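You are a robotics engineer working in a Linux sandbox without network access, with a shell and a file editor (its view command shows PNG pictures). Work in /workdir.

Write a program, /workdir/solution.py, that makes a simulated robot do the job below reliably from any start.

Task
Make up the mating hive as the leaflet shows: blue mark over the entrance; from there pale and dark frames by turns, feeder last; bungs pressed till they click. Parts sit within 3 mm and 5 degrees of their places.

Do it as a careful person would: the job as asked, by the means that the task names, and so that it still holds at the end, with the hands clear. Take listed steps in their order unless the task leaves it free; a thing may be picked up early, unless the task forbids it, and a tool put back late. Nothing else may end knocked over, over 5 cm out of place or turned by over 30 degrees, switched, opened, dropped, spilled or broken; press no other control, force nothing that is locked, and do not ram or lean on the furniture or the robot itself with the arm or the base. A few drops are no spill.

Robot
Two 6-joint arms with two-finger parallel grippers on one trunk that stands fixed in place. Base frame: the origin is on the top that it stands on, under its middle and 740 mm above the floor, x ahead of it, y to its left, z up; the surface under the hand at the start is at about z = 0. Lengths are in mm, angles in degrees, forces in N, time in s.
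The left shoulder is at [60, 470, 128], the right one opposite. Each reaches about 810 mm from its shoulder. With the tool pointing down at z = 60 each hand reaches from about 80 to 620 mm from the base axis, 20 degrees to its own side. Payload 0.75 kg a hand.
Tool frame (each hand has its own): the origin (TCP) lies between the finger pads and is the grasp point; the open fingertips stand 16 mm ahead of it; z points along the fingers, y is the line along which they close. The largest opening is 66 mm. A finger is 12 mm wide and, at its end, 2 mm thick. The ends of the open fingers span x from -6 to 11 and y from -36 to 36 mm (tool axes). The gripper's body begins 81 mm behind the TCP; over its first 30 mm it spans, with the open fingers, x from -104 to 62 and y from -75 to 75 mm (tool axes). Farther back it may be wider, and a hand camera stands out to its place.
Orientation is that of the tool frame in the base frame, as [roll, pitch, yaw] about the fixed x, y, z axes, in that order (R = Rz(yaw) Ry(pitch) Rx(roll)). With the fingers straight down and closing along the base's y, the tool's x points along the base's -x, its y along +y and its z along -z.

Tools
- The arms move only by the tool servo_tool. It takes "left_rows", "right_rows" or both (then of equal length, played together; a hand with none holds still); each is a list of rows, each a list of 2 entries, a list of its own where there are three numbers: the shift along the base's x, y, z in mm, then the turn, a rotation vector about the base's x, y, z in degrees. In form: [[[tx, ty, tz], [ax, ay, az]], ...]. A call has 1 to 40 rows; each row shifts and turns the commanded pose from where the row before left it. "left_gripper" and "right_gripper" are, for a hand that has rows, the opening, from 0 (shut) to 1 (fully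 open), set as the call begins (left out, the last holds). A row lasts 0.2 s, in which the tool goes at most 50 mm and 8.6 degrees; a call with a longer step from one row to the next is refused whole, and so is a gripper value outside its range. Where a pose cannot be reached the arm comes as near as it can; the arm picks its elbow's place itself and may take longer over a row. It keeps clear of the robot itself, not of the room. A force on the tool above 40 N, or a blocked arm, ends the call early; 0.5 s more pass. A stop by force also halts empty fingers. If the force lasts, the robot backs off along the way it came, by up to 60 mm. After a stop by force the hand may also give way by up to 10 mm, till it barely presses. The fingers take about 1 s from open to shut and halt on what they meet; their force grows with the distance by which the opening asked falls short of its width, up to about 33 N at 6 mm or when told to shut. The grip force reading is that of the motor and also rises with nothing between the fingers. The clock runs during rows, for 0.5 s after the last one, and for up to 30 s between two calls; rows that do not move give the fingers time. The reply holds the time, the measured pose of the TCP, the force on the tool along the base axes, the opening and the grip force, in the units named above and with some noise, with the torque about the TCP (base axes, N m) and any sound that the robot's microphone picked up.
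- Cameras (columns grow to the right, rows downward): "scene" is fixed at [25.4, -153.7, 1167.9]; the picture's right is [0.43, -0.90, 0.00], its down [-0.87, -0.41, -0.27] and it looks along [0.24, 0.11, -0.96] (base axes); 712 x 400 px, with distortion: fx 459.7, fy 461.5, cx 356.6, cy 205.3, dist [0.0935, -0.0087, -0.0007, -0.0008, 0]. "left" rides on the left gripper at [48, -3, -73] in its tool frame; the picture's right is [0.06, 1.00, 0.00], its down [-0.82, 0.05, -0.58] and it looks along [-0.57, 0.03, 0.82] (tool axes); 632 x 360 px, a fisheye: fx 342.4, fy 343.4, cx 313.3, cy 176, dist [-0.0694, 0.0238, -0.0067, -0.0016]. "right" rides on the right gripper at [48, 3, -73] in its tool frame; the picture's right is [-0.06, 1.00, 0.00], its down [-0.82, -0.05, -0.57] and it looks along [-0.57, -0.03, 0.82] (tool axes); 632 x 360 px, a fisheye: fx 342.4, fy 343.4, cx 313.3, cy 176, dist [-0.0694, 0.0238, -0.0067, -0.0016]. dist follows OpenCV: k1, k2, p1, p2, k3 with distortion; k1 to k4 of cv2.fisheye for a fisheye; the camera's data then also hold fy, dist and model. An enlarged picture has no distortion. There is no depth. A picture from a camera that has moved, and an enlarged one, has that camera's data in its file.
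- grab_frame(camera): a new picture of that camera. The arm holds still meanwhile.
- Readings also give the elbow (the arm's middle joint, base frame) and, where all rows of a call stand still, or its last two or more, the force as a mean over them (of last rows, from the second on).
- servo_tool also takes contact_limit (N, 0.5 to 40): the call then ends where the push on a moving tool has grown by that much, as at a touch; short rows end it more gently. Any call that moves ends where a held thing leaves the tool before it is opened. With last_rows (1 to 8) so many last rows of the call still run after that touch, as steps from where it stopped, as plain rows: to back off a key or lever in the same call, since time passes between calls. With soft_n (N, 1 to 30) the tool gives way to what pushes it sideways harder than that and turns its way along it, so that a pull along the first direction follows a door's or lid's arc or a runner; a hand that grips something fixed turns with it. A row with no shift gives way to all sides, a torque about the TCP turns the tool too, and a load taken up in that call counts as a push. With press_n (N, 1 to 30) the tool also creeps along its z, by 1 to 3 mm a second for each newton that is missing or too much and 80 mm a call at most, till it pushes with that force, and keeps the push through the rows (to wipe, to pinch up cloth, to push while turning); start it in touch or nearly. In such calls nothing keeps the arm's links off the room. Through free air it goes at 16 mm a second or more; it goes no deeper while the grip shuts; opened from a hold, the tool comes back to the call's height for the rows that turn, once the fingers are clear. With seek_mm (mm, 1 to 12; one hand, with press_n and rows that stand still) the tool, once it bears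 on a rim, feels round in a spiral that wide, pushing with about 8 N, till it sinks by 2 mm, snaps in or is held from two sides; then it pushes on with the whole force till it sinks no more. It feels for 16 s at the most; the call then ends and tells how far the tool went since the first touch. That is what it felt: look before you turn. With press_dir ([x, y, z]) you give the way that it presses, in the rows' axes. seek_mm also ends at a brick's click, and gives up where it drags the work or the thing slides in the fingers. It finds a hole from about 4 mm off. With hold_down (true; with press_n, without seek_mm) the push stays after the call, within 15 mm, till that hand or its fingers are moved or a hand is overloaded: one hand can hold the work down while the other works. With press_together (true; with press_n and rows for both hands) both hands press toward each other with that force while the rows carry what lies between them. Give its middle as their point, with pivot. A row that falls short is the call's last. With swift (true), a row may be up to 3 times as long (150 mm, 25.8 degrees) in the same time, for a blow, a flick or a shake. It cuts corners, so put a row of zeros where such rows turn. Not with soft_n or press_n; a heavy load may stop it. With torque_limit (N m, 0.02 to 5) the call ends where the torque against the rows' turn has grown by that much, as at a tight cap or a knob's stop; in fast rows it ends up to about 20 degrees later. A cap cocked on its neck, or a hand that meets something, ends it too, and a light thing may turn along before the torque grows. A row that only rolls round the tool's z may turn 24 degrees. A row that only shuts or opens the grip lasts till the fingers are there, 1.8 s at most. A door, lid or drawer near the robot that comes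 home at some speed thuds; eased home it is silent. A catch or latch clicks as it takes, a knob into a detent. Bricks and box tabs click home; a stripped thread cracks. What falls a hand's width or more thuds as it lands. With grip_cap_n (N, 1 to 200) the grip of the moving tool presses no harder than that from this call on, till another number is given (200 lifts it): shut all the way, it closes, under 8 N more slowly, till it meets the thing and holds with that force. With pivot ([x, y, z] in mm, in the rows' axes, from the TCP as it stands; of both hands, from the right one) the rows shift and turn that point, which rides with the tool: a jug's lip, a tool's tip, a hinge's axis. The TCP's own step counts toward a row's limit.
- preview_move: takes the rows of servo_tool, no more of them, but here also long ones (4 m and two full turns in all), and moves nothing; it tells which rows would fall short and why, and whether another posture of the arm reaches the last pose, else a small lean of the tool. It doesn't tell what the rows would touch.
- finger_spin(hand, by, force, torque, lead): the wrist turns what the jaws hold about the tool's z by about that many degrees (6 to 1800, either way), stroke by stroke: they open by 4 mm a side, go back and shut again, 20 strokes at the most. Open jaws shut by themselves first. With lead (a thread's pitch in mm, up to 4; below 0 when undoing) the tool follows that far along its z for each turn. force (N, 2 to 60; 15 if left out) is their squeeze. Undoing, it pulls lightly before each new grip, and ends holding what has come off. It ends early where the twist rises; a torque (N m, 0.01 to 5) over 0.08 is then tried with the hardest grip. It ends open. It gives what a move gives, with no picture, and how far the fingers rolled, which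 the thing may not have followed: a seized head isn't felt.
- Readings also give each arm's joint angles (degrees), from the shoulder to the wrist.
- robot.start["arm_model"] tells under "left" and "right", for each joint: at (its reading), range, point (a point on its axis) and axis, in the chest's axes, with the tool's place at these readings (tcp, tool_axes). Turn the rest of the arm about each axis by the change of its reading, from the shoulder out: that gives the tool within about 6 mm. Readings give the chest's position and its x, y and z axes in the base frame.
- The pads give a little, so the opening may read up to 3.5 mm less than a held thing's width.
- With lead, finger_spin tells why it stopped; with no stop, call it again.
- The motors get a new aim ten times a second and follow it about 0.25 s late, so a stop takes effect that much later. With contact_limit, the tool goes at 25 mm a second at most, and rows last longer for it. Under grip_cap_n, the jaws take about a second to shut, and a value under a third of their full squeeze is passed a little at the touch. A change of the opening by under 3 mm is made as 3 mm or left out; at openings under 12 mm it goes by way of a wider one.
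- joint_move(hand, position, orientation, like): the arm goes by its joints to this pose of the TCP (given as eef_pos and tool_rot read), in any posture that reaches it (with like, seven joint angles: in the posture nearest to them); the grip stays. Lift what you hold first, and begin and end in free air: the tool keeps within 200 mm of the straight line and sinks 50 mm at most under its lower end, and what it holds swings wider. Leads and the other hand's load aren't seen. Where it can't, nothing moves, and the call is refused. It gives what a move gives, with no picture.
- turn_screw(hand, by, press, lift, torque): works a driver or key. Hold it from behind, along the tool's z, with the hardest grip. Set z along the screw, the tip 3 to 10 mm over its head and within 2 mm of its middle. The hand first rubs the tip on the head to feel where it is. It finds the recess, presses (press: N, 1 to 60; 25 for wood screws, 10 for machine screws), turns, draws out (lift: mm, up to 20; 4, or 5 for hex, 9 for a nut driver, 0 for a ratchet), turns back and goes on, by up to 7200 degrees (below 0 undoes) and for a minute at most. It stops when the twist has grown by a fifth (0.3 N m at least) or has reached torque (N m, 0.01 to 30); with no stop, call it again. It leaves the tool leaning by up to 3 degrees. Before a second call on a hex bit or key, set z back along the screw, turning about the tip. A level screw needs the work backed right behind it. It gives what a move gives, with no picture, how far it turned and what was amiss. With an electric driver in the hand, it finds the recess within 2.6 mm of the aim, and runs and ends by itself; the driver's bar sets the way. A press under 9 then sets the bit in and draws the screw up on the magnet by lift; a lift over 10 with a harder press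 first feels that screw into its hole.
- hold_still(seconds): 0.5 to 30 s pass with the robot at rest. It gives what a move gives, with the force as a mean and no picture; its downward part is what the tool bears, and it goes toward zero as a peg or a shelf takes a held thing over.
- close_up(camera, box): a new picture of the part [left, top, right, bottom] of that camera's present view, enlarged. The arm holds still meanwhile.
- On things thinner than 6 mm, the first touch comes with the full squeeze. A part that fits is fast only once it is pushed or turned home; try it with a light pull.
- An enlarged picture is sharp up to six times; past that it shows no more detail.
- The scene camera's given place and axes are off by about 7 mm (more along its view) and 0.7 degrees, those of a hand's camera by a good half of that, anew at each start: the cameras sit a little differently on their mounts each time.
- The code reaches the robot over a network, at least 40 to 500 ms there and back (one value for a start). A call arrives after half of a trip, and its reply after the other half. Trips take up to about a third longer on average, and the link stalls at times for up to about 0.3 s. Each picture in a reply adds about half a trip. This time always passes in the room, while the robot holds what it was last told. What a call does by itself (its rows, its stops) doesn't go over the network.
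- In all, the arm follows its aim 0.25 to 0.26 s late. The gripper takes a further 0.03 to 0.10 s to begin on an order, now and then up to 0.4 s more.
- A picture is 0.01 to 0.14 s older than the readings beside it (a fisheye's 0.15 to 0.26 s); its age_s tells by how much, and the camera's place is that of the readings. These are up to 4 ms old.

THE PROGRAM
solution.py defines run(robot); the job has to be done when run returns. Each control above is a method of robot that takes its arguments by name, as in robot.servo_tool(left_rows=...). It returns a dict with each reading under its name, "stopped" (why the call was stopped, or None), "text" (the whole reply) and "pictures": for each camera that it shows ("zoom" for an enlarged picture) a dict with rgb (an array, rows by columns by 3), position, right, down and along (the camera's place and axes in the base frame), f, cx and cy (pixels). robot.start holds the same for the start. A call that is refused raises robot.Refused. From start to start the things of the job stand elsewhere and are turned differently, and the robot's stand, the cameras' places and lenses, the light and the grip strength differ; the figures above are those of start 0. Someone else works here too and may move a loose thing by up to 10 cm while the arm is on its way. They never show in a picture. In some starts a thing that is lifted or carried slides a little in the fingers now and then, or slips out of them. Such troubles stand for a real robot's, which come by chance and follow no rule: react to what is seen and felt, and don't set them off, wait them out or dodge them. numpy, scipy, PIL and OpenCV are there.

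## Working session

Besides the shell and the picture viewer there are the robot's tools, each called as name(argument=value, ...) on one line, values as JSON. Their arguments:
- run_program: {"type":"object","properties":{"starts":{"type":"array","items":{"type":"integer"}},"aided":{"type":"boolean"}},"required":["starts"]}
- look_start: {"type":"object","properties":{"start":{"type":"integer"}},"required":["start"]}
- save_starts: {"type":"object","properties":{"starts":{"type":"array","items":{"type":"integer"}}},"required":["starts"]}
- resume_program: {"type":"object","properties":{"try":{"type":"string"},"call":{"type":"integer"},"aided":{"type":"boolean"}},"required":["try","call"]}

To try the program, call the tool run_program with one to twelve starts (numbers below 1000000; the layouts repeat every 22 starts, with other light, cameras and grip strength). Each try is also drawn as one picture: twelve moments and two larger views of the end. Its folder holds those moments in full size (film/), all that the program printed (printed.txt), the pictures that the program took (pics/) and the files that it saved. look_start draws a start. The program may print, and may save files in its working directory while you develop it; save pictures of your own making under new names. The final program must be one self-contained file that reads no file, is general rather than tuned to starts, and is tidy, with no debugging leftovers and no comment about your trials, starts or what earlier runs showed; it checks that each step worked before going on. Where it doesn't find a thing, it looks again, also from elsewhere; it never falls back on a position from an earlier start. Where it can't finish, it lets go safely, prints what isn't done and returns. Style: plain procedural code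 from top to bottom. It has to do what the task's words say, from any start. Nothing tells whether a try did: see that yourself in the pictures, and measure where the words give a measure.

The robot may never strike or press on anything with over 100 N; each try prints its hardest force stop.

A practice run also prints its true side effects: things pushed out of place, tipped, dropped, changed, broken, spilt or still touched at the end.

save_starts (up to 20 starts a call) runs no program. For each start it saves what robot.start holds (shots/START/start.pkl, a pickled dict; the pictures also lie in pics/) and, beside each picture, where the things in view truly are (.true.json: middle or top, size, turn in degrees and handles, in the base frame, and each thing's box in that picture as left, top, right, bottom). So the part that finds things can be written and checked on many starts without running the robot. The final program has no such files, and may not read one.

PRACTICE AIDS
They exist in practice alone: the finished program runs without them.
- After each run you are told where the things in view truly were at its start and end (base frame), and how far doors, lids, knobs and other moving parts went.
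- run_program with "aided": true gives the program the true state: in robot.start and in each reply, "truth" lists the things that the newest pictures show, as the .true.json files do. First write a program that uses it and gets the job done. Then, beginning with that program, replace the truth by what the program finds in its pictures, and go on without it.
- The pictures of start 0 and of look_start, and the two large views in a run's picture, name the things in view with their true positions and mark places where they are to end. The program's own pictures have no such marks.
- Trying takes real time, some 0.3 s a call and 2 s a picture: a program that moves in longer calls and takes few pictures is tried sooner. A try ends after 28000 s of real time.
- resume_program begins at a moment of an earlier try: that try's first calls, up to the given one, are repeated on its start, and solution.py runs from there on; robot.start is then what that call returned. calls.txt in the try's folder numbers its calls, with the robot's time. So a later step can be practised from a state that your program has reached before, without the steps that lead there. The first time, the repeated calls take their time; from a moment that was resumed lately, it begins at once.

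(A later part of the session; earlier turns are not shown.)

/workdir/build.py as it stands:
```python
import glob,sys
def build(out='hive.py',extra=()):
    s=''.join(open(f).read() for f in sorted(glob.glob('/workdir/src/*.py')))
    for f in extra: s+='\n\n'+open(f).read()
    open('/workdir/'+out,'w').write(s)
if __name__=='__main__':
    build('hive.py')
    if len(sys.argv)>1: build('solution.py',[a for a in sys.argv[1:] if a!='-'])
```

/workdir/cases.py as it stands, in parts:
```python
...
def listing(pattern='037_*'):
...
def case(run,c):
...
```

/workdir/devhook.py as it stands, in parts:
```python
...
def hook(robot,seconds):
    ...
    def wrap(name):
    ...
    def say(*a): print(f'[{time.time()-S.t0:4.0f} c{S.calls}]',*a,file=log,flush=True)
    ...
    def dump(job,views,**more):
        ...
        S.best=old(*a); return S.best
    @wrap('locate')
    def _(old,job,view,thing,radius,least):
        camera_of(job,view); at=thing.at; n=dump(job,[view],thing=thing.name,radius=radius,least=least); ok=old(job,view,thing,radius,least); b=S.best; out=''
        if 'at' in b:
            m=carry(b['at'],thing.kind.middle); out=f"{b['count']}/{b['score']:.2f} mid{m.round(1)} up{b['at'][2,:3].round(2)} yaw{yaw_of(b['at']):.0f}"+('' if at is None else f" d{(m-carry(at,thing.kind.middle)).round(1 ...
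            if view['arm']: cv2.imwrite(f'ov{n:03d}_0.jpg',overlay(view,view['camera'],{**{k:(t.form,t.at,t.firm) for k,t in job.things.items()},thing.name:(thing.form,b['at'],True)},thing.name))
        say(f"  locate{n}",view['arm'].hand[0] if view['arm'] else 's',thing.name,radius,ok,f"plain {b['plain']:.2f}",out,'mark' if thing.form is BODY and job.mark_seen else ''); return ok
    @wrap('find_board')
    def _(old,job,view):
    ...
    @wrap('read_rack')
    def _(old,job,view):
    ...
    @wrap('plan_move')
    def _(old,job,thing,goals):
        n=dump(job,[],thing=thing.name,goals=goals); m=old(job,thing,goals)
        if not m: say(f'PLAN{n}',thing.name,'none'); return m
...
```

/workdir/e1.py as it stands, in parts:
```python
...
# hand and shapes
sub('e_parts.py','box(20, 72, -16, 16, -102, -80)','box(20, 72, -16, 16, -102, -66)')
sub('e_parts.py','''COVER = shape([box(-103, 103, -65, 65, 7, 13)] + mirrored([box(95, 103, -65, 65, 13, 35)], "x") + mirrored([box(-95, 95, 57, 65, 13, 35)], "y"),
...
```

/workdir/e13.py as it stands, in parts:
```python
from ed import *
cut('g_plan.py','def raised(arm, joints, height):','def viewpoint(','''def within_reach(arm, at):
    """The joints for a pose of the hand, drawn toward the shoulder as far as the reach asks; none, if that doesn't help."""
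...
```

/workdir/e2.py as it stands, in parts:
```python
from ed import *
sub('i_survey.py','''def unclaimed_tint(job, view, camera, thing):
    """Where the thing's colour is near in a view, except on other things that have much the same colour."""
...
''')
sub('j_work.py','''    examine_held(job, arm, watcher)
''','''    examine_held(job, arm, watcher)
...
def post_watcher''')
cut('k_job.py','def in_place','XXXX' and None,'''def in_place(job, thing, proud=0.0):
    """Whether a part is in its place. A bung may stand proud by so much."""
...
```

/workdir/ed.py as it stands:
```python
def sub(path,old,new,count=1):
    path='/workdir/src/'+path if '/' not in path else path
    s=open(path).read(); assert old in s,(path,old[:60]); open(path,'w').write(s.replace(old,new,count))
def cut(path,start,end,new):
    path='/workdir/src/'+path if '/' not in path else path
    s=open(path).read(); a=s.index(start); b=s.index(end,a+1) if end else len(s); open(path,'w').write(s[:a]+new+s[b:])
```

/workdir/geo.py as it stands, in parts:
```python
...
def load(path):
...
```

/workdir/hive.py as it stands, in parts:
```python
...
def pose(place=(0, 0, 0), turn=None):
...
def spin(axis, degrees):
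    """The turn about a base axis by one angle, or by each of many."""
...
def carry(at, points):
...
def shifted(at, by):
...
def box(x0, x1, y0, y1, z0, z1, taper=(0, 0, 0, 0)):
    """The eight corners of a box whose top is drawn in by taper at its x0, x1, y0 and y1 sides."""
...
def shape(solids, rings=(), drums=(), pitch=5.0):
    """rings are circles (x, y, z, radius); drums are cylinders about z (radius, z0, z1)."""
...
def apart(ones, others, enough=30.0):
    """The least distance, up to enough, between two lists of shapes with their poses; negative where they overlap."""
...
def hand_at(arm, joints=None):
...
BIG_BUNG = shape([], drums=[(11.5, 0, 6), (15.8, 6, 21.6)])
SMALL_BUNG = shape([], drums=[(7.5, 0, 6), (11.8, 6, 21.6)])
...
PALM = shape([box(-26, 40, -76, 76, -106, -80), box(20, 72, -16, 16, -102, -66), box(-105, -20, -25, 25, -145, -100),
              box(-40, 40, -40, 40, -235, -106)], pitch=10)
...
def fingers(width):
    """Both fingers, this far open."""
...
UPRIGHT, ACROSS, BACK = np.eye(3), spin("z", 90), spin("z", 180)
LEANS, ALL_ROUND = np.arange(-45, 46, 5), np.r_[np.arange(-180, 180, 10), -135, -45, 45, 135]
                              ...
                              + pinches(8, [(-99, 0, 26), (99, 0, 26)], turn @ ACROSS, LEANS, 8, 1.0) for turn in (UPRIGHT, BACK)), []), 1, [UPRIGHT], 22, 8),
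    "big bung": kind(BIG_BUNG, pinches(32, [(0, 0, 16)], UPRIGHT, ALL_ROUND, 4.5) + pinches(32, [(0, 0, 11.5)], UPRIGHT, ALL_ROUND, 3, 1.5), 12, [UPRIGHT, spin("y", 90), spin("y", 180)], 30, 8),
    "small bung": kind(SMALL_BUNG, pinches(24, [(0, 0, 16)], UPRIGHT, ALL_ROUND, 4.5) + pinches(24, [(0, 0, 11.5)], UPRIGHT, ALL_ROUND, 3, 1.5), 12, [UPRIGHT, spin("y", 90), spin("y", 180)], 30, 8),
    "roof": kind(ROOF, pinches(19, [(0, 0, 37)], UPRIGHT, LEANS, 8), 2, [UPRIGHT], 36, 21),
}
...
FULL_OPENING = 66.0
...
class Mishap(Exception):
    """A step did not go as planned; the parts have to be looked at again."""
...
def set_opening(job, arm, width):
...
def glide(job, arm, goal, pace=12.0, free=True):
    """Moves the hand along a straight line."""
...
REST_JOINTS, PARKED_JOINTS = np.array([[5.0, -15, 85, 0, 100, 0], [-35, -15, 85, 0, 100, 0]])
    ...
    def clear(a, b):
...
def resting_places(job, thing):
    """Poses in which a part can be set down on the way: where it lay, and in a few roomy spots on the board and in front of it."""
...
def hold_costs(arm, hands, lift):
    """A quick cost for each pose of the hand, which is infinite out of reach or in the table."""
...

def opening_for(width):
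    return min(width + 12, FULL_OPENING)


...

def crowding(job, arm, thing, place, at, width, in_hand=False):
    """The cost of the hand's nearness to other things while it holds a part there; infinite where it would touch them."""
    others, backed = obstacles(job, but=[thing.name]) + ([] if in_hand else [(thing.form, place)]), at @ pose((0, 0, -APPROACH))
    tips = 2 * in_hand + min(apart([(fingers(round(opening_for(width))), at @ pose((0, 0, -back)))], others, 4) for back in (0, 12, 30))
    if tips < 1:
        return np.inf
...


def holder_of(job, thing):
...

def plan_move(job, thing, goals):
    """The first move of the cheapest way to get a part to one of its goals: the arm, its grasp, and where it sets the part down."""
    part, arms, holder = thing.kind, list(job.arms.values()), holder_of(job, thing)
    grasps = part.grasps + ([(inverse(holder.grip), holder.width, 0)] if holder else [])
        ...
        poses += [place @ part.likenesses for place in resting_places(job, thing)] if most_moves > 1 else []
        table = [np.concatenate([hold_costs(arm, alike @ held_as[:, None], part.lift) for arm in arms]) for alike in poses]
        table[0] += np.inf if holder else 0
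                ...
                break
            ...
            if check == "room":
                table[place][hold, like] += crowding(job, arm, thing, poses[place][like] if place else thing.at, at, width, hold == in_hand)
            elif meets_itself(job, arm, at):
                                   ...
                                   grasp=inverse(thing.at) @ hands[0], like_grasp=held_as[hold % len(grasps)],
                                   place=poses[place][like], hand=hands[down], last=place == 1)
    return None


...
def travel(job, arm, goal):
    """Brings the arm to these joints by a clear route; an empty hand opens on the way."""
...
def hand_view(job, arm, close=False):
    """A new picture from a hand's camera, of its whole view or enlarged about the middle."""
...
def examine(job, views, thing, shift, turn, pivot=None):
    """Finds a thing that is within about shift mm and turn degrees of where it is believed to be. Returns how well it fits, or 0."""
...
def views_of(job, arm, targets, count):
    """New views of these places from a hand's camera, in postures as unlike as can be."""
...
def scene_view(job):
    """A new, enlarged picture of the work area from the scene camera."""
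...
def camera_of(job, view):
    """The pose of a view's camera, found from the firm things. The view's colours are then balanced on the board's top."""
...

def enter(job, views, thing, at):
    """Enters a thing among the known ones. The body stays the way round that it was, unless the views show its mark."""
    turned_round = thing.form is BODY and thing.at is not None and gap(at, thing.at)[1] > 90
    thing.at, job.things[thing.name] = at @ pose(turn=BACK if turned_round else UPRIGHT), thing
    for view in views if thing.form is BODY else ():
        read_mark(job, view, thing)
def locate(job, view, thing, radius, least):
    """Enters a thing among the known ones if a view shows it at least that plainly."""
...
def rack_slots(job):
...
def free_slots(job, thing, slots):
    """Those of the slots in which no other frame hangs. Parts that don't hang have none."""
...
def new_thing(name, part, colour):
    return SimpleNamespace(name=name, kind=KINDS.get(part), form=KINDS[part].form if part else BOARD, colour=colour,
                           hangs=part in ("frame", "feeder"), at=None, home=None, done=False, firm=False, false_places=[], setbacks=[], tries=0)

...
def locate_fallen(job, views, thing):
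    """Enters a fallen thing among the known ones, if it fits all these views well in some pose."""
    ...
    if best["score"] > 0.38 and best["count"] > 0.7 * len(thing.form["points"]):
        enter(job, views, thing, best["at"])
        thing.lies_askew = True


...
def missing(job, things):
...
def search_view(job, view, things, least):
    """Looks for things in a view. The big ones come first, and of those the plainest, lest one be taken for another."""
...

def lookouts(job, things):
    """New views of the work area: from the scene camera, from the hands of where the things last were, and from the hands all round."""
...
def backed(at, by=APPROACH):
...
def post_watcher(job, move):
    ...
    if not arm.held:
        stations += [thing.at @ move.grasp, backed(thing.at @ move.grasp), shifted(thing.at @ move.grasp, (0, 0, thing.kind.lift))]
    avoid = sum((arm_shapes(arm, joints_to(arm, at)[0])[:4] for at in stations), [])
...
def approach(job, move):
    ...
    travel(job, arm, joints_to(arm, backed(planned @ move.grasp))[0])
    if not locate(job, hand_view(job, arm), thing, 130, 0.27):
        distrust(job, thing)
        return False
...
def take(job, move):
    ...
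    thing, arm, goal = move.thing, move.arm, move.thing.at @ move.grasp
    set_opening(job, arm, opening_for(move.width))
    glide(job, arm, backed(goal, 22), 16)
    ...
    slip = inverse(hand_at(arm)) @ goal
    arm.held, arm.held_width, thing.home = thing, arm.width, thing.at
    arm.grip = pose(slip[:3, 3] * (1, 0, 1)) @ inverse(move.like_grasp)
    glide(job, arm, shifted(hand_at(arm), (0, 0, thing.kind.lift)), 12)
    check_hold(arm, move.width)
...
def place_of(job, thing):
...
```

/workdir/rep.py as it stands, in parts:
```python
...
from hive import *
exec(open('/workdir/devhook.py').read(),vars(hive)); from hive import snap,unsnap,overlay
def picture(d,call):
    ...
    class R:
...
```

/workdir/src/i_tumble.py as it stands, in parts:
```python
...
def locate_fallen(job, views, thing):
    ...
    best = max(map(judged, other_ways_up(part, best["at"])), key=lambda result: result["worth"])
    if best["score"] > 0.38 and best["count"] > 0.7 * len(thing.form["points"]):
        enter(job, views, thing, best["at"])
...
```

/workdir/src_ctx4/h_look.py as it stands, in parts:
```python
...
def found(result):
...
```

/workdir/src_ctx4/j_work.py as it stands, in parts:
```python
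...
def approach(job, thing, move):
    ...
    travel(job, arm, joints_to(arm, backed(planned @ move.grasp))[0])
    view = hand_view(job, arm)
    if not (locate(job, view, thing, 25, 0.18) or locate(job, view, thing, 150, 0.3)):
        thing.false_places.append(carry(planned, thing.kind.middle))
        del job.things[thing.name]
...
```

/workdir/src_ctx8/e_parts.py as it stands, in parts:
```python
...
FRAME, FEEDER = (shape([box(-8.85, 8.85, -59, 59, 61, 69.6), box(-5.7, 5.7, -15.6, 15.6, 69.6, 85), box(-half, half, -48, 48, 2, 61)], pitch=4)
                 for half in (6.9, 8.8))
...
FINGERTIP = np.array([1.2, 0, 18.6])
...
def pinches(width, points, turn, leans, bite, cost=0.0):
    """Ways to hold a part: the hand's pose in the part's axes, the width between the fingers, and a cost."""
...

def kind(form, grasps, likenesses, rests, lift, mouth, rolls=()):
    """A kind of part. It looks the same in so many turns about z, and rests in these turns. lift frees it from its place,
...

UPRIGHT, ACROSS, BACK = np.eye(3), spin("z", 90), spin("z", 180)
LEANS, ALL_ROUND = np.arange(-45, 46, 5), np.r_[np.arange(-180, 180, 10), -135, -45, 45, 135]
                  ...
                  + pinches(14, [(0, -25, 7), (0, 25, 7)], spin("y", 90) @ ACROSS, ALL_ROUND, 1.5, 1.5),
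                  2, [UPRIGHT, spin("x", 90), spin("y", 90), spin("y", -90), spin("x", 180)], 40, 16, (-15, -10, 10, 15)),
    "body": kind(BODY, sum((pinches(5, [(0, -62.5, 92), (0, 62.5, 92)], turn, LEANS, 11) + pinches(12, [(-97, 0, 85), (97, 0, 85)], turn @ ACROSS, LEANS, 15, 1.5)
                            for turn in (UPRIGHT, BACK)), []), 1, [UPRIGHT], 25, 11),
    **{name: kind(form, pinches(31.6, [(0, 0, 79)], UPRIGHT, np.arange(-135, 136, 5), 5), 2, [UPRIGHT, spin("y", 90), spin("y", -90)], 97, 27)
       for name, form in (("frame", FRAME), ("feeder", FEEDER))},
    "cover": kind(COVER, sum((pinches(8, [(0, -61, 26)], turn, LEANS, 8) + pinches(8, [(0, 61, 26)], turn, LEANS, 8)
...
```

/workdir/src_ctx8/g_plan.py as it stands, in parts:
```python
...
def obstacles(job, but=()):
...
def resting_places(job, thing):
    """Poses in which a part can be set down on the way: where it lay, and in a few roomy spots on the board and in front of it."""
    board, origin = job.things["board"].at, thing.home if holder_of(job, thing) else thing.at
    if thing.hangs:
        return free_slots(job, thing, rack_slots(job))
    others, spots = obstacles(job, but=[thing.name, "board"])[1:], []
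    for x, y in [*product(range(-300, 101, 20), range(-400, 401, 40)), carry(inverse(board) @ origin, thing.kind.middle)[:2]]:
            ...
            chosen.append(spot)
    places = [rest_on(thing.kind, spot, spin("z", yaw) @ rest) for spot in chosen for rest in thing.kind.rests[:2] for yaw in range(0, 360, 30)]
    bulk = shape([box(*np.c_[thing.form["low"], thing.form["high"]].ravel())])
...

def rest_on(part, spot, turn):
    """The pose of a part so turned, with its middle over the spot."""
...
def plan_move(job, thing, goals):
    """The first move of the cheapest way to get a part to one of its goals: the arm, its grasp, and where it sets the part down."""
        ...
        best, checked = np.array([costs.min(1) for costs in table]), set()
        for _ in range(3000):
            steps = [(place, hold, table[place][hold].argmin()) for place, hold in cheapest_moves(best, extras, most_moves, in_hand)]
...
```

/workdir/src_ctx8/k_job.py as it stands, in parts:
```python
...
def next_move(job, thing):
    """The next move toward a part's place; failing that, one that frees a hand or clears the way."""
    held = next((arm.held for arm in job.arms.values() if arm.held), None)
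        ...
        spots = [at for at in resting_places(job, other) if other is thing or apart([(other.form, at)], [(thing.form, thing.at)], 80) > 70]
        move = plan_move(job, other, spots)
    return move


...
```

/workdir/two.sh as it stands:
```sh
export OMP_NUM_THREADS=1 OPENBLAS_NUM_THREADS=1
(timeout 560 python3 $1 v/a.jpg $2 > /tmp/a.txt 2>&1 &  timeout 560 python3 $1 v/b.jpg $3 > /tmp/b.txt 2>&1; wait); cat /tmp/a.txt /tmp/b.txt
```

```bash
cd /workdir; cat > /tmp/e3.py <<'EOF'
from ed import *
cut('e_parts.py','def kind(','UPRIGHT, ACROSS','''def frame_grasps(thickness):
    """By the handle's ends, from above or from a side; or else across the frame, anywhere round its edge."""
    grasps = pinches(31.6, [(0, 0, 79)], UPRIGHT, np.arange(-135, 136, 5), 5)
    for width, y, z, outward in ((11.4, 0, 79, 0), (17.7, 53, 65, 50), (thickness, 42, 32, 90), (thickness, 42, 8, 135), (thickness, 0, 7, 180)):
        for side in (-1, 1) if y else (1,):
            grasps += pinches(width, [(0, side * y, z)], ACROSS, np.arange(-80, 81, 10) - side * outward, 4.5, 6)
    return grasps


def kind(form, grasps, likenesses, rests, lift, mouth, stands=None, rolls=()):
    """A kind of part. It looks the same in so many turns about z, and lies in the turns of rests, mostly in the first two.
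    To be taken anew it is set down in those, or in the stands. lift frees it from its place, and mouth is the height
    over its seat at which it may first touch. Close to a wall it may be taken askew by the rolls."""
    middle, alike = (form["low"] + form["high"]) / 2, [pose(turn=spin("z", 360 * i / likenesses)) for i in range(likenesses)]
    askew = [like @ pose(middle + (0, 0, abs(roll) / 7.5), spin("y", roll)) @ pose(-middle) for roll in rolls for like in alike]
    return SimpleNamespace(form=form, grasps=grasps, lift=lift, mouth=mouth, rests=rests, stands=stands or rests[:2], middle=middle,
                           likenesses=np.array(alike), takings=np.array(alike + askew))


''')
sub('e_parts.py','40, 16, (-15, -10, 10, 15))','40, 16, rolls=(-15, -10, 10, 15))')
sub('e_parts.py','''kind(form, pinches(31.6, [(0, 0, 79)], UPRIGHT, np.arange(-135, 136, 5), 5), 2, [UPRIGHT, spin("y", 90), spin("y", -90)], 97, 27)
       for name, form in (("frame", FRAME), ("feeder", FEEDER))},''','''kind(form, frame_grasps(thickness), 2, [UPRIGHT, spin("y", 90), spin("y", -90)], 97, 27, stands=[UPRIGHT, spin("x", 79)])
       for name, form, thickness in (("frame", FRAME, 13.8), ("feeder", FEEDER, 17.6))},''')
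sub('g_plan.py','''    if thing.hangs:
        return free_slots(job, thing, rack_slots(job))
''','')
sub('g_plan.py','''    """Poses in which a part can be set down on the way: where it lay, and in a few roomy spots on the board and in front of it."""''','''    """Poses in which a part can be set down on the way: in the rack, where it lay, and in a few roomy spots on the board and in front of it."""''')
cut('g_plan.py','    places = [rest_on(','def rest_on','''    places = free_slots(job, thing, rack_slots(job))
    for stand in thing.kind.stands:
        corners = thing.form["corners"] @ stand.T
        bulk = shape([box(*np.c_[corners.min(0), corners.max(0)].ravel()) @ stand])
        options = [rest_on(thing.kind, spot, spin("z", yaw) @ stand) for spot in chosen for yaw in range(0, 360, 30)]
        places += [at for at in options if apart([(bulk, shifted(at, (0, 0, 9)))], obstacles(job, but=[thing.name]), 9) > 8]
    return places


''')
EOF
PYTHONPATH=/workdir python3 /tmp/e3.py; python3 build.py; cat > t56.py <<'EOF'
# plans for the found fallen parts
from cases import *
import sys,time,os
L=listing(os.environ.get('PAT','037_*'))
def show(m):
    z=m.hand[:3,2]; t=m.thing.at@m.grasp
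    return f"{m.arm.hand[0]} w{m.width} {carry(m.grasp,FINGERTIP).round().astype(int)} roll{np.degrees(np.arcsin(t[2,1])):.0f} {np.degrees(np.arccos(-t[2,2])):.0f}>{np.degrees(np.arccos(-z[2])):.0f} "+('GOAL' if m.last else f"{m.place[:3,3].round().astype(int)}t{np.degrees(np.arccos(m.place[2,2])):.0f}")
for i in map(int,sys.argv[2:]):
    f=f"v/found{L[i][0][:3]}_{i}.pkl"
    if not os.path.exists(f): continue
    job,_,thing,_=load(L[i][0],L[i][1]['ns'][-1]); thing.at=pickle.load(open(f,'rb')); job.things[thing.name]=thing; thing.setbacks=[]; out=[]; t0=time.time()
    head=f"{i} {thing.name} {carry(thing.at,thing.kind.middle).round()} tilt {np.degrees(np.arccos(thing.at[2,2])):.0f} x{np.degrees(np.arcsin(thing.at[2,0])):.0f}"
    for k in range(5):
        m=plan_move(job,thing,[place_of(job,thing)])
        if not m: out.append('NONE'); break
        out.append(show(m)); thing.at=m.place
        if m.last: break
    print(head,f'{time.time()-t0:.0f}s:',' ; '.join(out),flush=True)
EOF
bash two.sh t54.py "6 7 8 13 15 19" "26 28 29 30 31 32 39 43 44 45" >/dev/null; bash two.sh t56.py "$(seq 0 24)" "$(seq 25 49)"
```

```text
0 entrance block [245. -35.  29.] tilt 179 x1 14s: r w12 [-1 23 13] roll9 31>60 [123 154  52]t90 ; l w12 [-1 -3  7] roll-0 50>40 [240 122   9]t0 ; l w12 [0 1 4] roll0 10>10 GOAL
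1 body [337. 203.  59.] tilt 0 x-0 0s: l w5 [ 3 63 81] roll0 15>15 GOAL
2 feeder [433. -34.  75.] tilt 79 x-0 1s: l w17.7 [ 0 51 61] roll-0 49>30 [260 162   7]t0 ; r w31.6 [-3  0 75] roll0 35>35 GOAL
4 dark frame 2 [ 348. -234.   58.] tilt 24 x22 0s: r w31.6 [-2  0 74] roll-10 10>25 GOAL
5 dark frame 3 [ 450. -211.   64.] tilt 80 x0 0s: r w11.4 [ 0  3 76] roll0 30>50 GOAL
6 pale frame 1 [ 214. -243.   50.] tilt 71 x37 2s: r w17.7 [ 0 50 62] roll-37 40>50 [  85 -240   -2]t0 ; r w31.6 [ 0  0 74] roll0 0>0 GOAL
7 pale frame 2 [ 413. -216.   64.] tilt 79 x-0 3s: r w13.8 [  0 -39  29] roll-0 29>50 [ 268 -438    7]t0 ; r w31.6 [ 1  0 74] roll0 15>15 GOAL
8 pale frame 3 [429. -71. 176.] tilt 13 x-4 0s: r w31.6 [ 4  0 75] roll12 42>45 GOAL
9 inner cover [424.  95.  92.] tilt 42 x-21 0s: l w8 [-99  -2  18] roll21 56>15 GOAL
10 roof [ 383. -349.   66.] tilt 29 x-0 0s: r w19 [ 3  0 29] roll29 35>20 GOAL
11 entrance block [196.  47.  16.] tilt 176 x4 1s: NONE
12 body [378. 136.  59.] tilt 0 x-0 0s: l w5 [ 1 62 81] roll-0 5>5 GOAL
13 feeder [401. -44.  76.] tilt 78 x-0 4s: l w17.7 [ 0 50 62] roll0 38>40 [201 226   7]t0 ; r w31.6 [ 4  0 76] roll0 50>50 GOAL
14 dark frame 1 [337. -53.  29.] tilt 87 x-87 0s: NONE
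15 dark frame 2 [348. -57.  92.] tilt 75 x1 1s: l w17.7 [ 0 51 61] roll1 55>20 [342 107   7]t0 ; l w31.6 [ 3  0 75] roll0 40>40 GOAL
16 dark frame 3 [ 390. -221.   63.] tilt 79 x19 2s: r w17.7 [ 0 51 61] roll19 60>20 [  64 -175   -2]t0 ; r w31.6 [ 2  0 74] roll0 20>20 GOAL
18 pale frame 2 [ 223. -149.   49.] tilt 180 x0 1s: r w13.8 [ 0 -3 10] roll0 40>61 [ 245 -456   56]t79 ; r w11.4 [ 0  3 76] roll-0 39>40 GOAL
19 pale frame 3 [ 359. -225.   30.] tilt 92 x79 0s: NONE
20 inner cover [352.  77.  37.] tilt 10 x0 0s: l w8 [ 3 61 18] roll10 22>20 GOAL
21 yellow bung [182.  66.  21.] tilt 174 x6 2s: l w24 [ 1  2 13] roll5 54>40 [210 271  20]t90 ; l w24 [-3  0 13] roll-0 45>44 GOAL
22 red bung [357. 142.  22.] tilt 1 x0 0s: l w32 [-2  1 12] roll1 30>29 GOAL
23 roof [ 372. -248.   58.] tilt 146 x1 0s: NONE
24 entrance block [174.  13.  18.] tilt 79 x-75 25s: l w14 [  1 -26   7] roll11 32>50 [ 67 197  52]t90 ; l w12 [ 0 -5  8] roll-0 0>0 [214 313  61]t90 ; l w12 [0 2 4] roll-0 60>30 [ 67 190   0]t0 ; l w12 [0 0 4] roll0 0>0 GOAL
25 body [367.  89.  77.] tilt 13 x-2 0s: l w5 [ 0 63 81] roll-13 13>0 GOAL
26 feeder [496. -84.  50.] tilt 10 x-2 1s: r w11.4 [ 0  2 75] roll-2 20>30 [  65 -210   -2]t0 ; r w31.6 [-3  0 75] roll0 35>35 GOAL
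27 dark frame 1 [223. -97.  64.] tilt 79 x-0 2s: r w17.7 [  0 -48  65] roll-0 11>11 [ 102 -188   47]t79 ; r w11.4 [ 0 -2 75] roll-0 49>30 GOAL
28 dark frame 2 [ 322. -192.   64.] tilt 79 x-0 2s: r w17.7 [  0 -51  61] roll0 59>20 [  65 -210   -2]t0 ; r w31.6 [ 2  0 74] roll0 25>25 GOAL
29 dark frame 3 [ 322. -193.   64.] tilt 79 x0 2s: r w17.7 [ 0 51 61] roll0 59>20 [  65 -210   -2]t0 ; r w31.6 [-3  0 75] roll0 35>35 GOAL
30 pale frame 1 [261. -16. 137.] tilt 50 x0 0s: l w31.6 [ 0  0 74] roll-50 50>5 GOAL
31 pale frame 2 [ 353. -188.   35.] tilt 82 x-78 0s: NONE
32 pale frame 3 [ 423. -184.   64.] tilt 1 x1 0s: r w31.6 [ 2  0 75] roll-0 31>30 GOAL
33 inner cover [368. 321.  27.] tilt 0 x0 0s: l w8 [ 1 61 18] roll0 5>5 GOAL
35 red bung [327. -23. 154.] tilt 2 x-1 0s: r w32 [ 2 -1 12] roll-0 28>29 GOAL
36 roof [ 420. -229.   91.] tilt 7 x-4 0s: r w19 [-3  0 30] roll-6 30>25 GOAL
37 entrance block [222. 113.  15.] tilt 7 x-0 0s: l w12 [0 0 3] roll0 7>0 GOAL
38 body [410. 108.  60.] tilt 0 x0 0s: l w5 [ 3 63 81] roll0 15>15 GOAL
39 feeder [ 373. -223.   65.] tilt 79 x-0 2s: r w17.7 [  0 -50  62] roll-0 29>50 [  96 -201   -2]t0 ; r w31.6 [ 3  0 75] roll0 35>35 GOAL
41 dark frame 2 [ 384. -225.   64.] tilt 79 x-12 2s: r w17.7 [ 0 51 61] roll-12 60>20 [  96 -201   -2]t0 ; r w31.6 [ 2  0 74] roll0 20>20 GOAL
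42 dark frame 3 [ 467. -211.   60.] tilt 79 x28 0s: NONE
43 pale frame 1 [ 341. -210.   60.] tilt 78 x-31 1s: r w13.8 [ 0 39 29] roll-31 47>40 [  96 -201   -2]t0 ; r w31.6 [ 0  0 74] roll0 0>0 GOAL
44 pale frame 2 [ 392. -230.   54.] tilt 119 x-60 0s: NONE
45 pale frame 3 [ 451. -223.   59.] tilt 112 x63 0s: NONE
46 inner cover [457. 315.  27.] tilt 0 x0 0s: l w8 [ 3 61 19] roll0 25>25 GOAL
48 red bung [381. -12. 158.] tilt 93 x59 1s: NONE
49 roof [ 417. -165.  151.] tilt 34 x25 0s: r w19 [-4  0 30] roll-22 22>30 GOAL
```

```bash
cd /workdir; cat > t57.py <<'EOF'
# why no plan?
from cases import *
import sys,time,os
L=listing(os.environ.get('PAT','037_*'))
for i in map(int,sys.argv[2:]):
    f=f"v/found{L[i][0][:3]}_{i}.pkl"
    job,_,thing,_=load(L[i][0],L[i][1]['ns'][-1]); thing.at=pickle.load(open(f,'rb')); job.things[thing.name]=thing; part=thing.kind
    print(i,thing.name,carry(thing.at,part.middle).round(),thing.at[:3,:3].T.round(2).tolist(),'places',len(resting_places(job,thing)))
    G=np.array([g[0] for g in part.grasps]); rows=[]
    for arm in job.arms.values():
        H=(thing.at@part.takings)@G[:,None]; c=hold_costs(arm,H,part.lift)
        for g,l in zip(*np.nonzero(np.isfinite(c))):
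            at=H[g,l]; w=part.grasps[g][1]; others=obstacles(job); back=backed(at)
            tips=min(apart([(fingers(round(opening_for(w))),backed(at,b))],others,4) for b in(0,12,30))
            palm=min(apart([(PALM,at),(PALM,back)],others,22),5+apart([(fingers(FULL_OPENING),back)],others,17))
            rows.append((min(tips-1,palm-7),f"{arm.hand[0]} w{w} {carry(G[g],FINGERTIP).round()} lean{np.degrees(np.arccos(-at[2,2])):.0f} tips{tips:.1f} palm{palm:.0f}/{apart([(PALM,at)],others,22):.0f} c{c[g,l]:.0f}"))
    rows.sort(key=lambda r:-r[0]); print('   ',len(rows),'reach;',sum(r[0]>0 for r in rows),'free;',' | '.join(r[1] for r in rows[:3]))
EOF
bash two.sh t57.py "11 14 19 31" "42 44 45 48"
```

```text
11 entrance block [196.  47.  16.] [[0.88, -0.46, 0.06], [-0.46, -0.89, 0.01], [0.05, -0.04, -1.0]] places 92
    485 reach; 4 free; l w12 [ -0. -25.  12.] lean4 tips1.1 palm22/22 c1 | l w12 [-0. 25. 12.] lean4 tips1.1 palm20/22 c1 | r w12 [ -0. -25.  12.] lean4 tips1.1 palm22/22 c2
14 dark frame 1 [337. -53.  29.] [[-0.01, 0.05, -1.0], [-0.99, -0.12, 0.0], [-0.12, 0.99, 0.06]] places 98
    50 reach; 0 free; r w31.6 [ 5.  0. 79.] lean8 tips-5.6 palm2/2 c1 | l w31.6 [-3.  0. 75.] lean52 tips-5.8 palm8/15 c4 | l w31.6 [-4.  0. 75.] lean42 tips-6.0 palm1/4 c3
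19 pale frame 3 [ 359. -225.   30.] [[-0.18, 0.0, 0.98], [0.97, 0.19, 0.18], [-0.18, 0.98, -0.04]] places 103
    45 reach; 0 free; r w31.6 [ 5.  0. 80.] lean16 tips-2.1 palm12/12 c2 | r w31.6 [-5.  0. 80.] lean13 tips-2.4 palm14/14 c2 | r w31.6 [ 5.  0. 80.] lean13 tips-3.0 palm11/11 c2
31 pale frame 2 [ 353. -188.   35.] [[-0.16, -0.13, -0.98], [0.99, -0.08, -0.15], [-0.06, -0.99, 0.14]] places 102
    42 reach; 0 free; r w31.6 [ 5.  0. 79.] lean16 tips-0.0 palm11/11 c2 | r w31.6 [-5.  0. 79.] lean12 tips-0.3 palm16/16 c1 | r w31.6 [ 5.  0. 79.] lean12 tips-0.8 palm14/14 c2
42 dark frame 3 [ 467. -211.   60.] [[-0.87, 0.15, 0.47], [-0.49, -0.13, -0.86], [-0.07, -0.98, 0.18]] places 76
    35 reach; 0 free; r w17.7 [-0. 50. 62.] lean46 tips-1.1 palm7/8 c9 | r w17.7 [  0. -51.  61.] lean54 tips-1.2 palm9/9 c9 | r w17.7 [-0. 51. 61.] lean54 tips-1.2 palm12/12 c10
44 pale frame 2 [ 392. -230.   54.] [[-0.07, 0.49, -0.87], [0.99, -0.03, -0.1], [-0.08, -0.87, -0.48]] places 90
    46 reach; 0 free; r w31.6 [-4.  0. 82.] lean12 tips-3.8 palm17/21 c1 | r w31.6 [ 4.  0. 83.] lean17 tips-4.0 palm15/15 c2 | r w31.6 [ 4.  0. 82.] lean12 tips-4.2 palm17/19 c1
45 pale frame 3 [ 451. -223.   59.] [[0.34, -0.31, 0.89], [-0.93, -0.25, 0.27], [0.14, -0.92, -0.38]] places 103
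    34 reach; 0 free; r w31.6 [-5.  0. 81.] lean16 tips-3.6 palm22/22 c3 | r w31.6 [ 5.  0. 81.] lean16 tips-3.6 palm22/22 c3 | r w31.6 [-4.  0. 82.] lean20 tips-3.6 palm8/8 c3
48 red bung [381. -12. 158.] [[-0.07, -0.51, 0.86], [0.04, 0.86, 0.51], [-1.0, 0.07, -0.05]] places 96
    145 reach; 0 free; r w32 [-3.  0. 12.] lean31 tips0.9 palm22/22 c9 | r w32 [ 3.  0. 12.] lean31 tips0.9 palm22/22 c9 | r w32 [-3.  0. 12.] lean32 tips0.6 palm22/22 c9
```

```bash
cd /workdir; cat > /tmp/e4.py <<'EOF'
from ed import *
# grasps
sub('e_parts.py','''    grasps = pinches(31.6, [(0, 0, 79)], UPRIGHT, np.arange(-135, 136, 5), 5)
''','''    grasps = pinches(31.6, [(0, 0, 79)], UPRIGHT, np.arange(-135, 136, 5), 5)
    grasps += pinches(31.6, [(0, 0, 76.5)], UPRIGHT, (-110, -100, -90, 90, 100, 110), 2, 3)
''')
sub('e_parts.py','def kind(','''def bung_grasps(width):
    """Across the head, from any side; or else end to end."""
    return (pinches(width, [(0, 0, 16)], UPRIGHT, ALL_ROUND, 4.5) + pinches(width, [(0, 0, 11.5)], UPRIGHT, ALL_ROUND, 3, 1.5)
            + pinches(21.6, [(0, 0, 10.8)], spin("x", 90), (0, 10, 20), 3, 3))


def kind(''')
cut('e_parts.py','    "big bung": kind','    "roof": kind','''    **{name: kind(form, bung_grasps(width), 12, [UPRIGHT, spin("y", 90), spin("y", 180)], 30, 8)
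       for name, form, width in (("big bung", BIG_BUNG, 32), ("small bung", SMALL_BUNG, 24))},
''')
# planning
sub('g_plan.py','''    for stand in thing.kind.stands:
''','''    for stand in stands + [rest for rest in thing.kind.rests if thing.at[2, :3] @ rest[2] > 0.9 > max(stand[2] @ rest[2] for stand in stands)]:
''')
sub('g_plan.py','''    places = free_slots(job, thing, rack_slots(job))
''','''    places, stands = free_slots(job, thing, rack_slots(job)), thing.kind.stands
''')
sub('g_plan.py','''def opening_for(width):
    return min(width + 12, FULL_OPENING)
''','''def opening_for(width, tight=False):
    return min(width + (7 if tight else 12), FULL_OPENING)


def lift_for(job, thing):
    """How far a part has to be lifted from where it is; a fallen one, until it is clear of everything."""
    others = obstacles(job, but=[thing.name]) if thing.fallen else []
    return next((lift for lift in range(thing.kind.lift, 150, 8) if apart([(thing.form, shifted(thing.at, (0, 0, lift)))], others) > 12), 150)
''')
sub('g_plan.py','def crowding(job, arm, thing, place, at, width, in_hand=False):\n    """The cost of the hand\'s nearness to other things while it holds a part there; infinite where it would touch them."""',
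 'def crowding(job, arm, thing, place, at, width, in_hand, tight):\n    """The cost of the hand\'s nearness to other things while it holds a part there; infinite where it would touch (if tight: more than graze) them."""')
sub('g_plan.py','tips = 2 * in_hand + min(apart([(fingers(round(opening_for(width))),','tips = 2 * (in_hand or tight) + min(apart([(fingers(round(opening_for(width, tight))),')
sub('g_plan.py','''def plan_move(job, thing, goals):
    """The first move of the cheapest way to get a part to one of its goals: the arm, its grasp, and where it sets the part down."""
    part, arms, holder = thing.kind, list(job.arms.values()), holder_of(job, thing)''','''def plan_move(job, thing, goals, tight=False):
    """The first move of the cheapest way to get a part to one of its goals: the arm, its grasp, and where it sets the part down.

    If tight, the part is taken with the fingers only just wide enough."""
    part, arms, holder, lift = thing.kind, list(job.arms.values()), holder_of(job, thing), lift_for(job, thing)''')
sub('g_plan.py','''        table = [np.concatenate([hold_costs(arm, alike @ held_as[:, None], part.lift) for arm in arms]) for alike in poses]''',
'''        table = [np.concatenate([hold_costs(arm, alike @ held_as[:, None], part.lift if place else lift) for arm in arms]) for place, alike in enumerate(poses)]''')
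sub('g_plan.py','''                table[place][hold, like] += crowding(job, arm, thing, poses[place][like] if place else thing.at, at, width, hold == in_hand)''',
'''                there = poses[place][like] if place else thing.at
                table[place][hold, like] += crowding(job, arm, thing, there, at, width, hold == in_hand, tight and not place)''')
sub('g_plan.py','''place=poses[place][like], hand=hands[down], last=place == 1)''','''place=poses[place][like], hand=hands[down], last=place == 1, lift=lift, tight=tight)''')
# work
sub('j_work.py','set_opening(job, arm, opening_for(move.width))','set_opening(job, arm, opening_for(move.width, move.tight))')
sub('j_work.py','arm.held, arm.held_width, thing.home = thing, arm.width, thing.at','arm.held, arm.held_width, thing.home, thing.fallen = thing, arm.width, thing.at, False')
sub('j_work.py','glide(job, arm, shifted(hand_at(arm), (0, 0, thing.kind.lift)), 12)','glide(job, arm, shifted(hand_at(arm), (0, 0, move.lift)), 12)')
sub('j_work.py','shifted(thing.at @ move.grasp, (0, 0, thing.kind.lift))]','shifted(thing.at @ move.grasp, (0, 0, move.lift))]')
sub('j_work.py','''    if not locate(job, hand_view(job, arm), thing, 130, 0.27):
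''','''    view = hand_view(job, arm)
    if not (thing.fallen and examine(job, [view], thing, 1.5, 1.5)) and not locate(job, view, thing, 130, 0.27):
''')
sub('i_survey.py','''    thing.at, job.things[thing.name] = at @ pose(turn=BACK if turned_round else UPRIGHT), thing
''','''    thing.at, thing.fallen, job.things[thing.name] = at @ pose(turn=BACK if turned_round else UPRIGHT), fallen, thing
''')
sub('i_survey.py','def enter(job, views, thing, at):','def enter(job, views, thing, at, fallen=False):')
sub('i_survey.py','done=False, firm=False, false_places','done=False, firm=False, fallen=False,\n                           false_places')
sub('i_tumble.py','''        enter(job, views, thing, best["at"])
        thing.lies_askew = True
''','''        enter(job, views, thing, best["at"], fallen=True)
''')
cut('i_tumble.py','def lookouts(',None,'''def lookouts(job):
    """New views of the work area, from the hands all round and from the scene camera."""
    for arm in job.arms.values():
        for heading in (0, 25, 50, 75):
            travel(job, arm, np.array([heading, -20.0, 75, 0, 110, 0]))
            yield hand_view(job, arm)
        travel(job, arm, REST_JOINTS)
    yield scene_view(job)


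def seek_nearby(job, overview, thing, least):
    """Looks for a thing from all sides of where it last was."""
    views = [overview]
    for arm in job.arms.values():
        for view in views_of(job, arm, [carry(thing.at, thing.kind.middle) * (1, 1, 0.4)], 3):
            camera_of(job, view)
            views.append(view)
        travel(job, arm, PARKED_JOINTS)
    locate_fallen(job, views, thing)
    for view in views:
        search_view(job, view, [thing], least)


def seek(job, things):
    """Looks from ever other places until all these things are found."""
    for least in (0.3, 0.27, 0.2):
        if not missing(job, things):
            return
        for arm in job.arms.values():
            travel(job, arm, PARKED_JOINTS)
        overview = scene_view(job)
        for thing in missing(job, things):
            if thing.at is not None:
                seek_nearby(job, overview, thing, least)
        search_view(job, overview, things, least)
        for view in lookouts(job) if missing(job, things) else ():
            search_view(job, view, things, least)
            if not missing(job, things):
                return
        for thing in missing(job, things):
            thing.false_places.clear()
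    if missing(job, things):
        raise Mishap("can't find the " + ", ".join(thing.name for thing in missing(job, things)))
''')
EOF
PYTHONPATH=/workdir python3 /tmp/e4.py; python3 build.py; python3 undef.py hive.py | grep -v "unused local"; bash two.sh t56.py "2 11 13 14 15 19 27" "31 42 44 45 48 9 49"; cat > t58.py <<'EOF'
# negatives: the part is known under another name, so there is nothing to find
from cases import *
import sys,copy,os
L=listing(); R=[]; old=hive.fit
def f(shots,items,reaches=(10,6,4,3)):
    v=old(shots,items,reaches)
    if reaches==(8,5,3,2): R.append(dict(items[thing.name]))
    return v
hive.fit=f
for i in map(int,sys.argv[2:]):
    job,views,thing,T=case(*L[i]); R.clear(); twin=copy.copy(thing); twin.name='twin'; twin.at=pickle.load(open(f'v/found037_{i}.pkl','rb')); job.things['twin']=twin
    locate_fallen(job,views,thing); d=lambda at:round(np.linalg.norm(carry(at,thing.kind.middle)-carry(twin.at,thing.kind.middle)))
    R.sort(key=lambda r:-(r['score']-.25)*r['count'])
    print(i,thing.name,thing.name in job.things and d(thing.at),' | '.join(f"{r['count']}/{r['score']:.2f} {d(r['at'])}" for r in R[:3]),flush=True)
EOF
bash two.sh t58.py "0 11 9 10 21 4" "24 37 20 35 36 1"
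```

```text
unused globals ['bung_grasps', 'frame_grasps', 'run']
2 feeder [433. -34.  75.] tilt 79 x-0 1s: l w17.7 [ 0 51 61] roll-0 49>30 [260 162   7]t0 ; r w31.6 [-3  0 75] roll0 35>35 GOAL
11 entrance block [196.  47.  16.] tilt 176 x4 7s: NONE
13 feeder [401. -44.  76.] tilt 78 x-0 4s: l w17.7 [ 0 50 62] roll0 38>40 [201 226   7]t0 ; r w31.6 [ 4  0 76] roll0 50>50 GOAL
14 dark frame 1 [337. -53.  29.] tilt 87 x-87 1s: NONE
15 dark frame 2 [348. -57.  92.] tilt 75 x1 1s: l w17.7 [ 0 51 61] roll1 55>20 [342 107   7]t0 ; l w31.6 [ 3  0 75] roll0 40>40 GOAL
19 pale frame 3 [ 359. -225.   30.] tilt 92 x79 1s: NONE
27 dark frame 1 [223. -97.  64.] tilt 79 x-0 2s: r w17.7 [  0 -48  65] roll-0 11>11 [ 102 -188   47]t79 ; r w11.4 [ 0 -2 75] roll-0 49>30 GOAL
31 pale frame 2 [ 353. -188.   35.] tilt 82 x-78 1s: NONE
42 dark frame 3 [ 467. -211.   60.] tilt 79 x28 0s: NONE
44 pale frame 2 [ 392. -230.   54.] tilt 119 x-60 0s: NONE
45 pale frame 3 [ 451. -223.   59.] tilt 112 x63 0s: NONE
48 red bung [381. -12. 158.] tilt 93 x59 3s: l w21.6 [-1 -3 11] roll-3 29>0 [292 149  24]t90 ; l w32.0 [ 0  3 13] roll0 45>45 GOAL
9 inner cover [424.  95.  92.] tilt 42 x-21 0s: l w8 [-99  -2  18] roll21 56>15 GOAL
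49 roof [ 417. -165.  151.] tilt 34 x25 0s: r w19 [-4  0 30] roll-22 22>30 GOAL
0 entrance block False 563/0.28 78 | 529/0.28 72 | 531/0.25 73
11 entrance block 94 531/0.39 94 | 571/0.36 94 | 607/0.35 100
9 inner cover False 728/0.23 155 | 728/0.23 155 | 1250/0.22 153
10 roof False 438/0.38 133 | 431/0.37 132 | 585/0.33 185
21 yellow bung False 151/0.35 40 | 287/0.29 41 | 131/0.29 40
4 dark frame 2 False 244/0.39 215 | 231/0.31 210 | 196/0.25 211
24 entrance block False 768/0.32 49 | 848/0.30 50 | 776/0.30 46
37 entrance block False 656/0.26 135 | 672/0.25 129 | 539/0.24 105
20 inner cover False 1153/0.24 133 | 1138/0.23 132 | 1135/0.23 132
35 red bung False 214/0.22 168 | 193/0.17 166 | 345/0.18 143
36 roof False 467/0.30 203 | 444/0.29 176 | 442/0.28 202
1 body False 1291/0.17 157 | 1291/0.17 157 | 1320/0.15 157
```

```bash
cd /workdir; cat > /tmp/e5.py <<'EOF'
from ed import *
sub('i_tumble.py','''    locate_fallen(job, views, thing)
    for view''','''    if thing.name not in job.things:
        locate_fallen(job, views, thing)
    for view''')
sub('i_tumble.py','best["score"] > 0.38','best["score"] > 0.4')
sub('g_plan.py','for _ in range(3000):','for _ in range(12000):')
sub('k_job.py','''    """The next move toward a part's place; failing that, one that frees a hand or clears the way."""''','''    """The next move toward a part's place; failing that, one that frees a hand or clears the way, or else a tight one."""''')
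sub('k_job.py','''        move = plan_move(job, other, spots)
    return move
''','''        move = plan_move(job, other, spots)
    return move if move or held else plan_move(job, thing, [place_of(job, thing)], tight=True)
''')
sub('/workdir/t56.py','m=plan_move(job,thing,[place_of(job,thing)])','m=plan_move(job,thing,[place_of(job,thing)]) or plan_move(job,thing,[place_of(job,thing)],True)')
sub('/workdir/t56.py','thing.setbacks=[];','thing.setbacks=[]; thing.fallen=True;')
sub('/workdir/t56.py','thing.at=m.place','thing.at=m.place; thing.fallen=False')
sub('/workdir/t56.py','f"{m.arm.hand[0]} w','f"{m.arm.hand[0]}{\'T\'*m.tight} up{m.lift} w')
sub('/workdir/devhook.py','''    def _(old,job,thing,goals):
        n=dump(job,[],thing=thing.name,goals=goals); m=old(job,thing,goals)''','''    def _(old,job,thing,goals,tight=False):
        n=dump(job,[],thing=thing.name,goals=goals); m=old(job,thing,goals,tight)
        if tight: say('   tight')''')
sub('/workdir/devhook.py','''    @wrap('find_board')''','''    @wrap('locate_fallen')
    def _(old,job,views,thing):
        ns=[]
        for v in views: camera_of(job,v); ns.append(dump(job,[v],thing=thing.name))
        old(job,views,thing); S.fallen_views=ns
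        say('FALLEN',thing.name,ns,thing.name in job.things and (carry(thing.at,thing.kind.middle).round().tolist(),'tilt',round(np.degrees(np.arccos(thing.at[2,2])))))
    @wrap('find_board')''')
EOF
PYTHONPATH=/workdir python3 /tmp/e5.py; python3 build.py;  bash two.sh t56.py "2 11 14 19 27" "31 42 44 45 48 9 49"
```

```text
2 feeder [433. -34.  75.] tilt 79 x-0 1s: l up105 w17.7 [ 0 51 61] roll-0 49>30 [260 162   7]t0 ; r up97 w31.6 [-3  0 75] roll0 35>35 GOAL
11 entrance block [196.  47.  16.] tilt 176 x4 22s: lT up40 w12 [  0 -27  12] roll4 30>60 [195 303  61]t90 ; l up40 w12 [1 2 6] roll-0 60>30 GOAL
14 dark frame 1 [337. -53.  29.] tilt 87 x-87 1s: NONE
19 pale frame 3 [ 359. -225.   30.] tilt 92 x79 1s: NONE
27 dark frame 1 [223. -97.  64.] tilt 79 x-0 2s: r up97 w17.7 [  0 -48  65] roll-0 11>11 [ 102 -188   47]t79 ; r up97 w11.4 [ 0 -2 75] roll-0 49>30 GOAL
31 pale frame 2 [ 353. -188.   35.] tilt 82 x-78 1s: NONE
42 dark frame 3 [ 467. -211.   60.] tilt 79 x28 1s: rT up97 w17.7 [  0 -51  61] roll28 54>30 [  96 -201   -2]t0 ; r up97 w31.6 [ 3  0 75] roll0 30>30 GOAL
44 pale frame 2 [ 392. -230.   54.] tilt 119 x-60 1s: NONE
45 pale frame 3 [ 451. -223.   59.] tilt 112 x63 1s: NONE
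48 red bung [381. -12. 158.] tilt 93 x59 3s: l up30 w21.6 [-1 -3 11] roll-3 29>0 [292 149  24]t90 ; l up30 w32.0 [ 0  3 13] roll0 45>45 GOAL
9 inner cover [424.  95.  92.] tilt 42 x-21 0s: l up30 w8 [-99  -2  18] roll21 56>15 GOAL
49 roof [ 417. -165.  151.] tilt 34 x25 0s: r up36 w19 [-4  0 30] roll-22 22>30 GOAL
```

```bash
cd /workdir; cat > /tmp/e6.py <<'EOF'
from ed import *
sub('e_parts.py','pinches(31.6, [(0, 0, 76.5)], UPRIGHT, (-110, -100, -90, 90, 100, 110), 2, 3)','pinches(31.6, [(0, 0, 78), (0, 0, 80)], UPRIGHT, (-108, -100, -90, 90, 100, 108), 0, 3)')
EOF
PYTHONPATH=/workdir python3 /tmp/e6.py; python3 build.py;  bash two.sh t56.py "14 19 44" "31 45";  bash two.sh t57.py "14 19 44" "31 45" | grep reach
```

```text
14 dark frame 1 [337. -53.  29.] tilt 87 x-87 1s: NONE
19 pale frame 3 [ 359. -225.   30.] tilt 92 x79 1s: NONE
44 pale frame 2 [ 392. -230.   54.] tilt 119 x-60 1s: NONE
31 pale frame 2 [ 353. -188.   35.] tilt 82 x-78 7s: r up97 w31.6 [ 0  0 80] roll9 12>0 [ 103 -188    9]t90 ; r up97 w31.6 [-4  0 77] roll0 30>60 [ 199 -185   12]t0 ; r up97 w31.6 [ 2  0 74] roll0 20>20 GOAL
45 pale frame 3 [ 451. -223.   59.] tilt 112 x63 1s: NONE
    63 reach; 0 free; r w31.6 [ 5.  0. 79.] lean8 tips-5.6 palm2/2 c1 | l w31.6 [-3.  0. 75.] lean52 tips-5.8 palm8/15 c4 | l w31.6 [-4.  0. 75.] lean42 tips-6.0 palm1/4 c3
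    57 reach; 0 free; r w31.6 [ 0.  0. 80.] lean13 tips0.1 palm14/14 c2 | r w31.6 [ 0.  0. 80.] lean19 tips-0.8 palm10/10 c2 | r w31.6 [ 0.  0. 78.] lean13 tips-0.8 palm15/15 c2
    58 reach; 0 free; r w31.6 [-4.  0. 82.] lean12 tips-3.8 palm17/21 c1 | r w31.6 [ 4.  0. 83.] lean17 tips-4.0 palm15/15 c2 | r w31.6 [ 4.  0. 82.] lean12 tips-4.2 palm17/19 c1
    54 reach; 3 free; r w31.6 [ 0.  0. 80.] lean12 tips2.2 palm21/22 c1 | r w31.6 [ 0.  0. 78.] lean12 tips1.1 palm19/19 c2 | r w31.6 [ 0.  0. 80.] lean20 tips1.0 palm12/12 c2
    46 reach; 0 free; r w31.6 [ 0.  0. 78.] lean16 tips-2.2 palm22/22 c3 | r w31.6 [ 0.  0. 78.] lean16 tips-3.1 palm22/22 c3 | r w31.6 [ 0.  0. 80.] lean16 tips-3.2 palm21/22 c3
```

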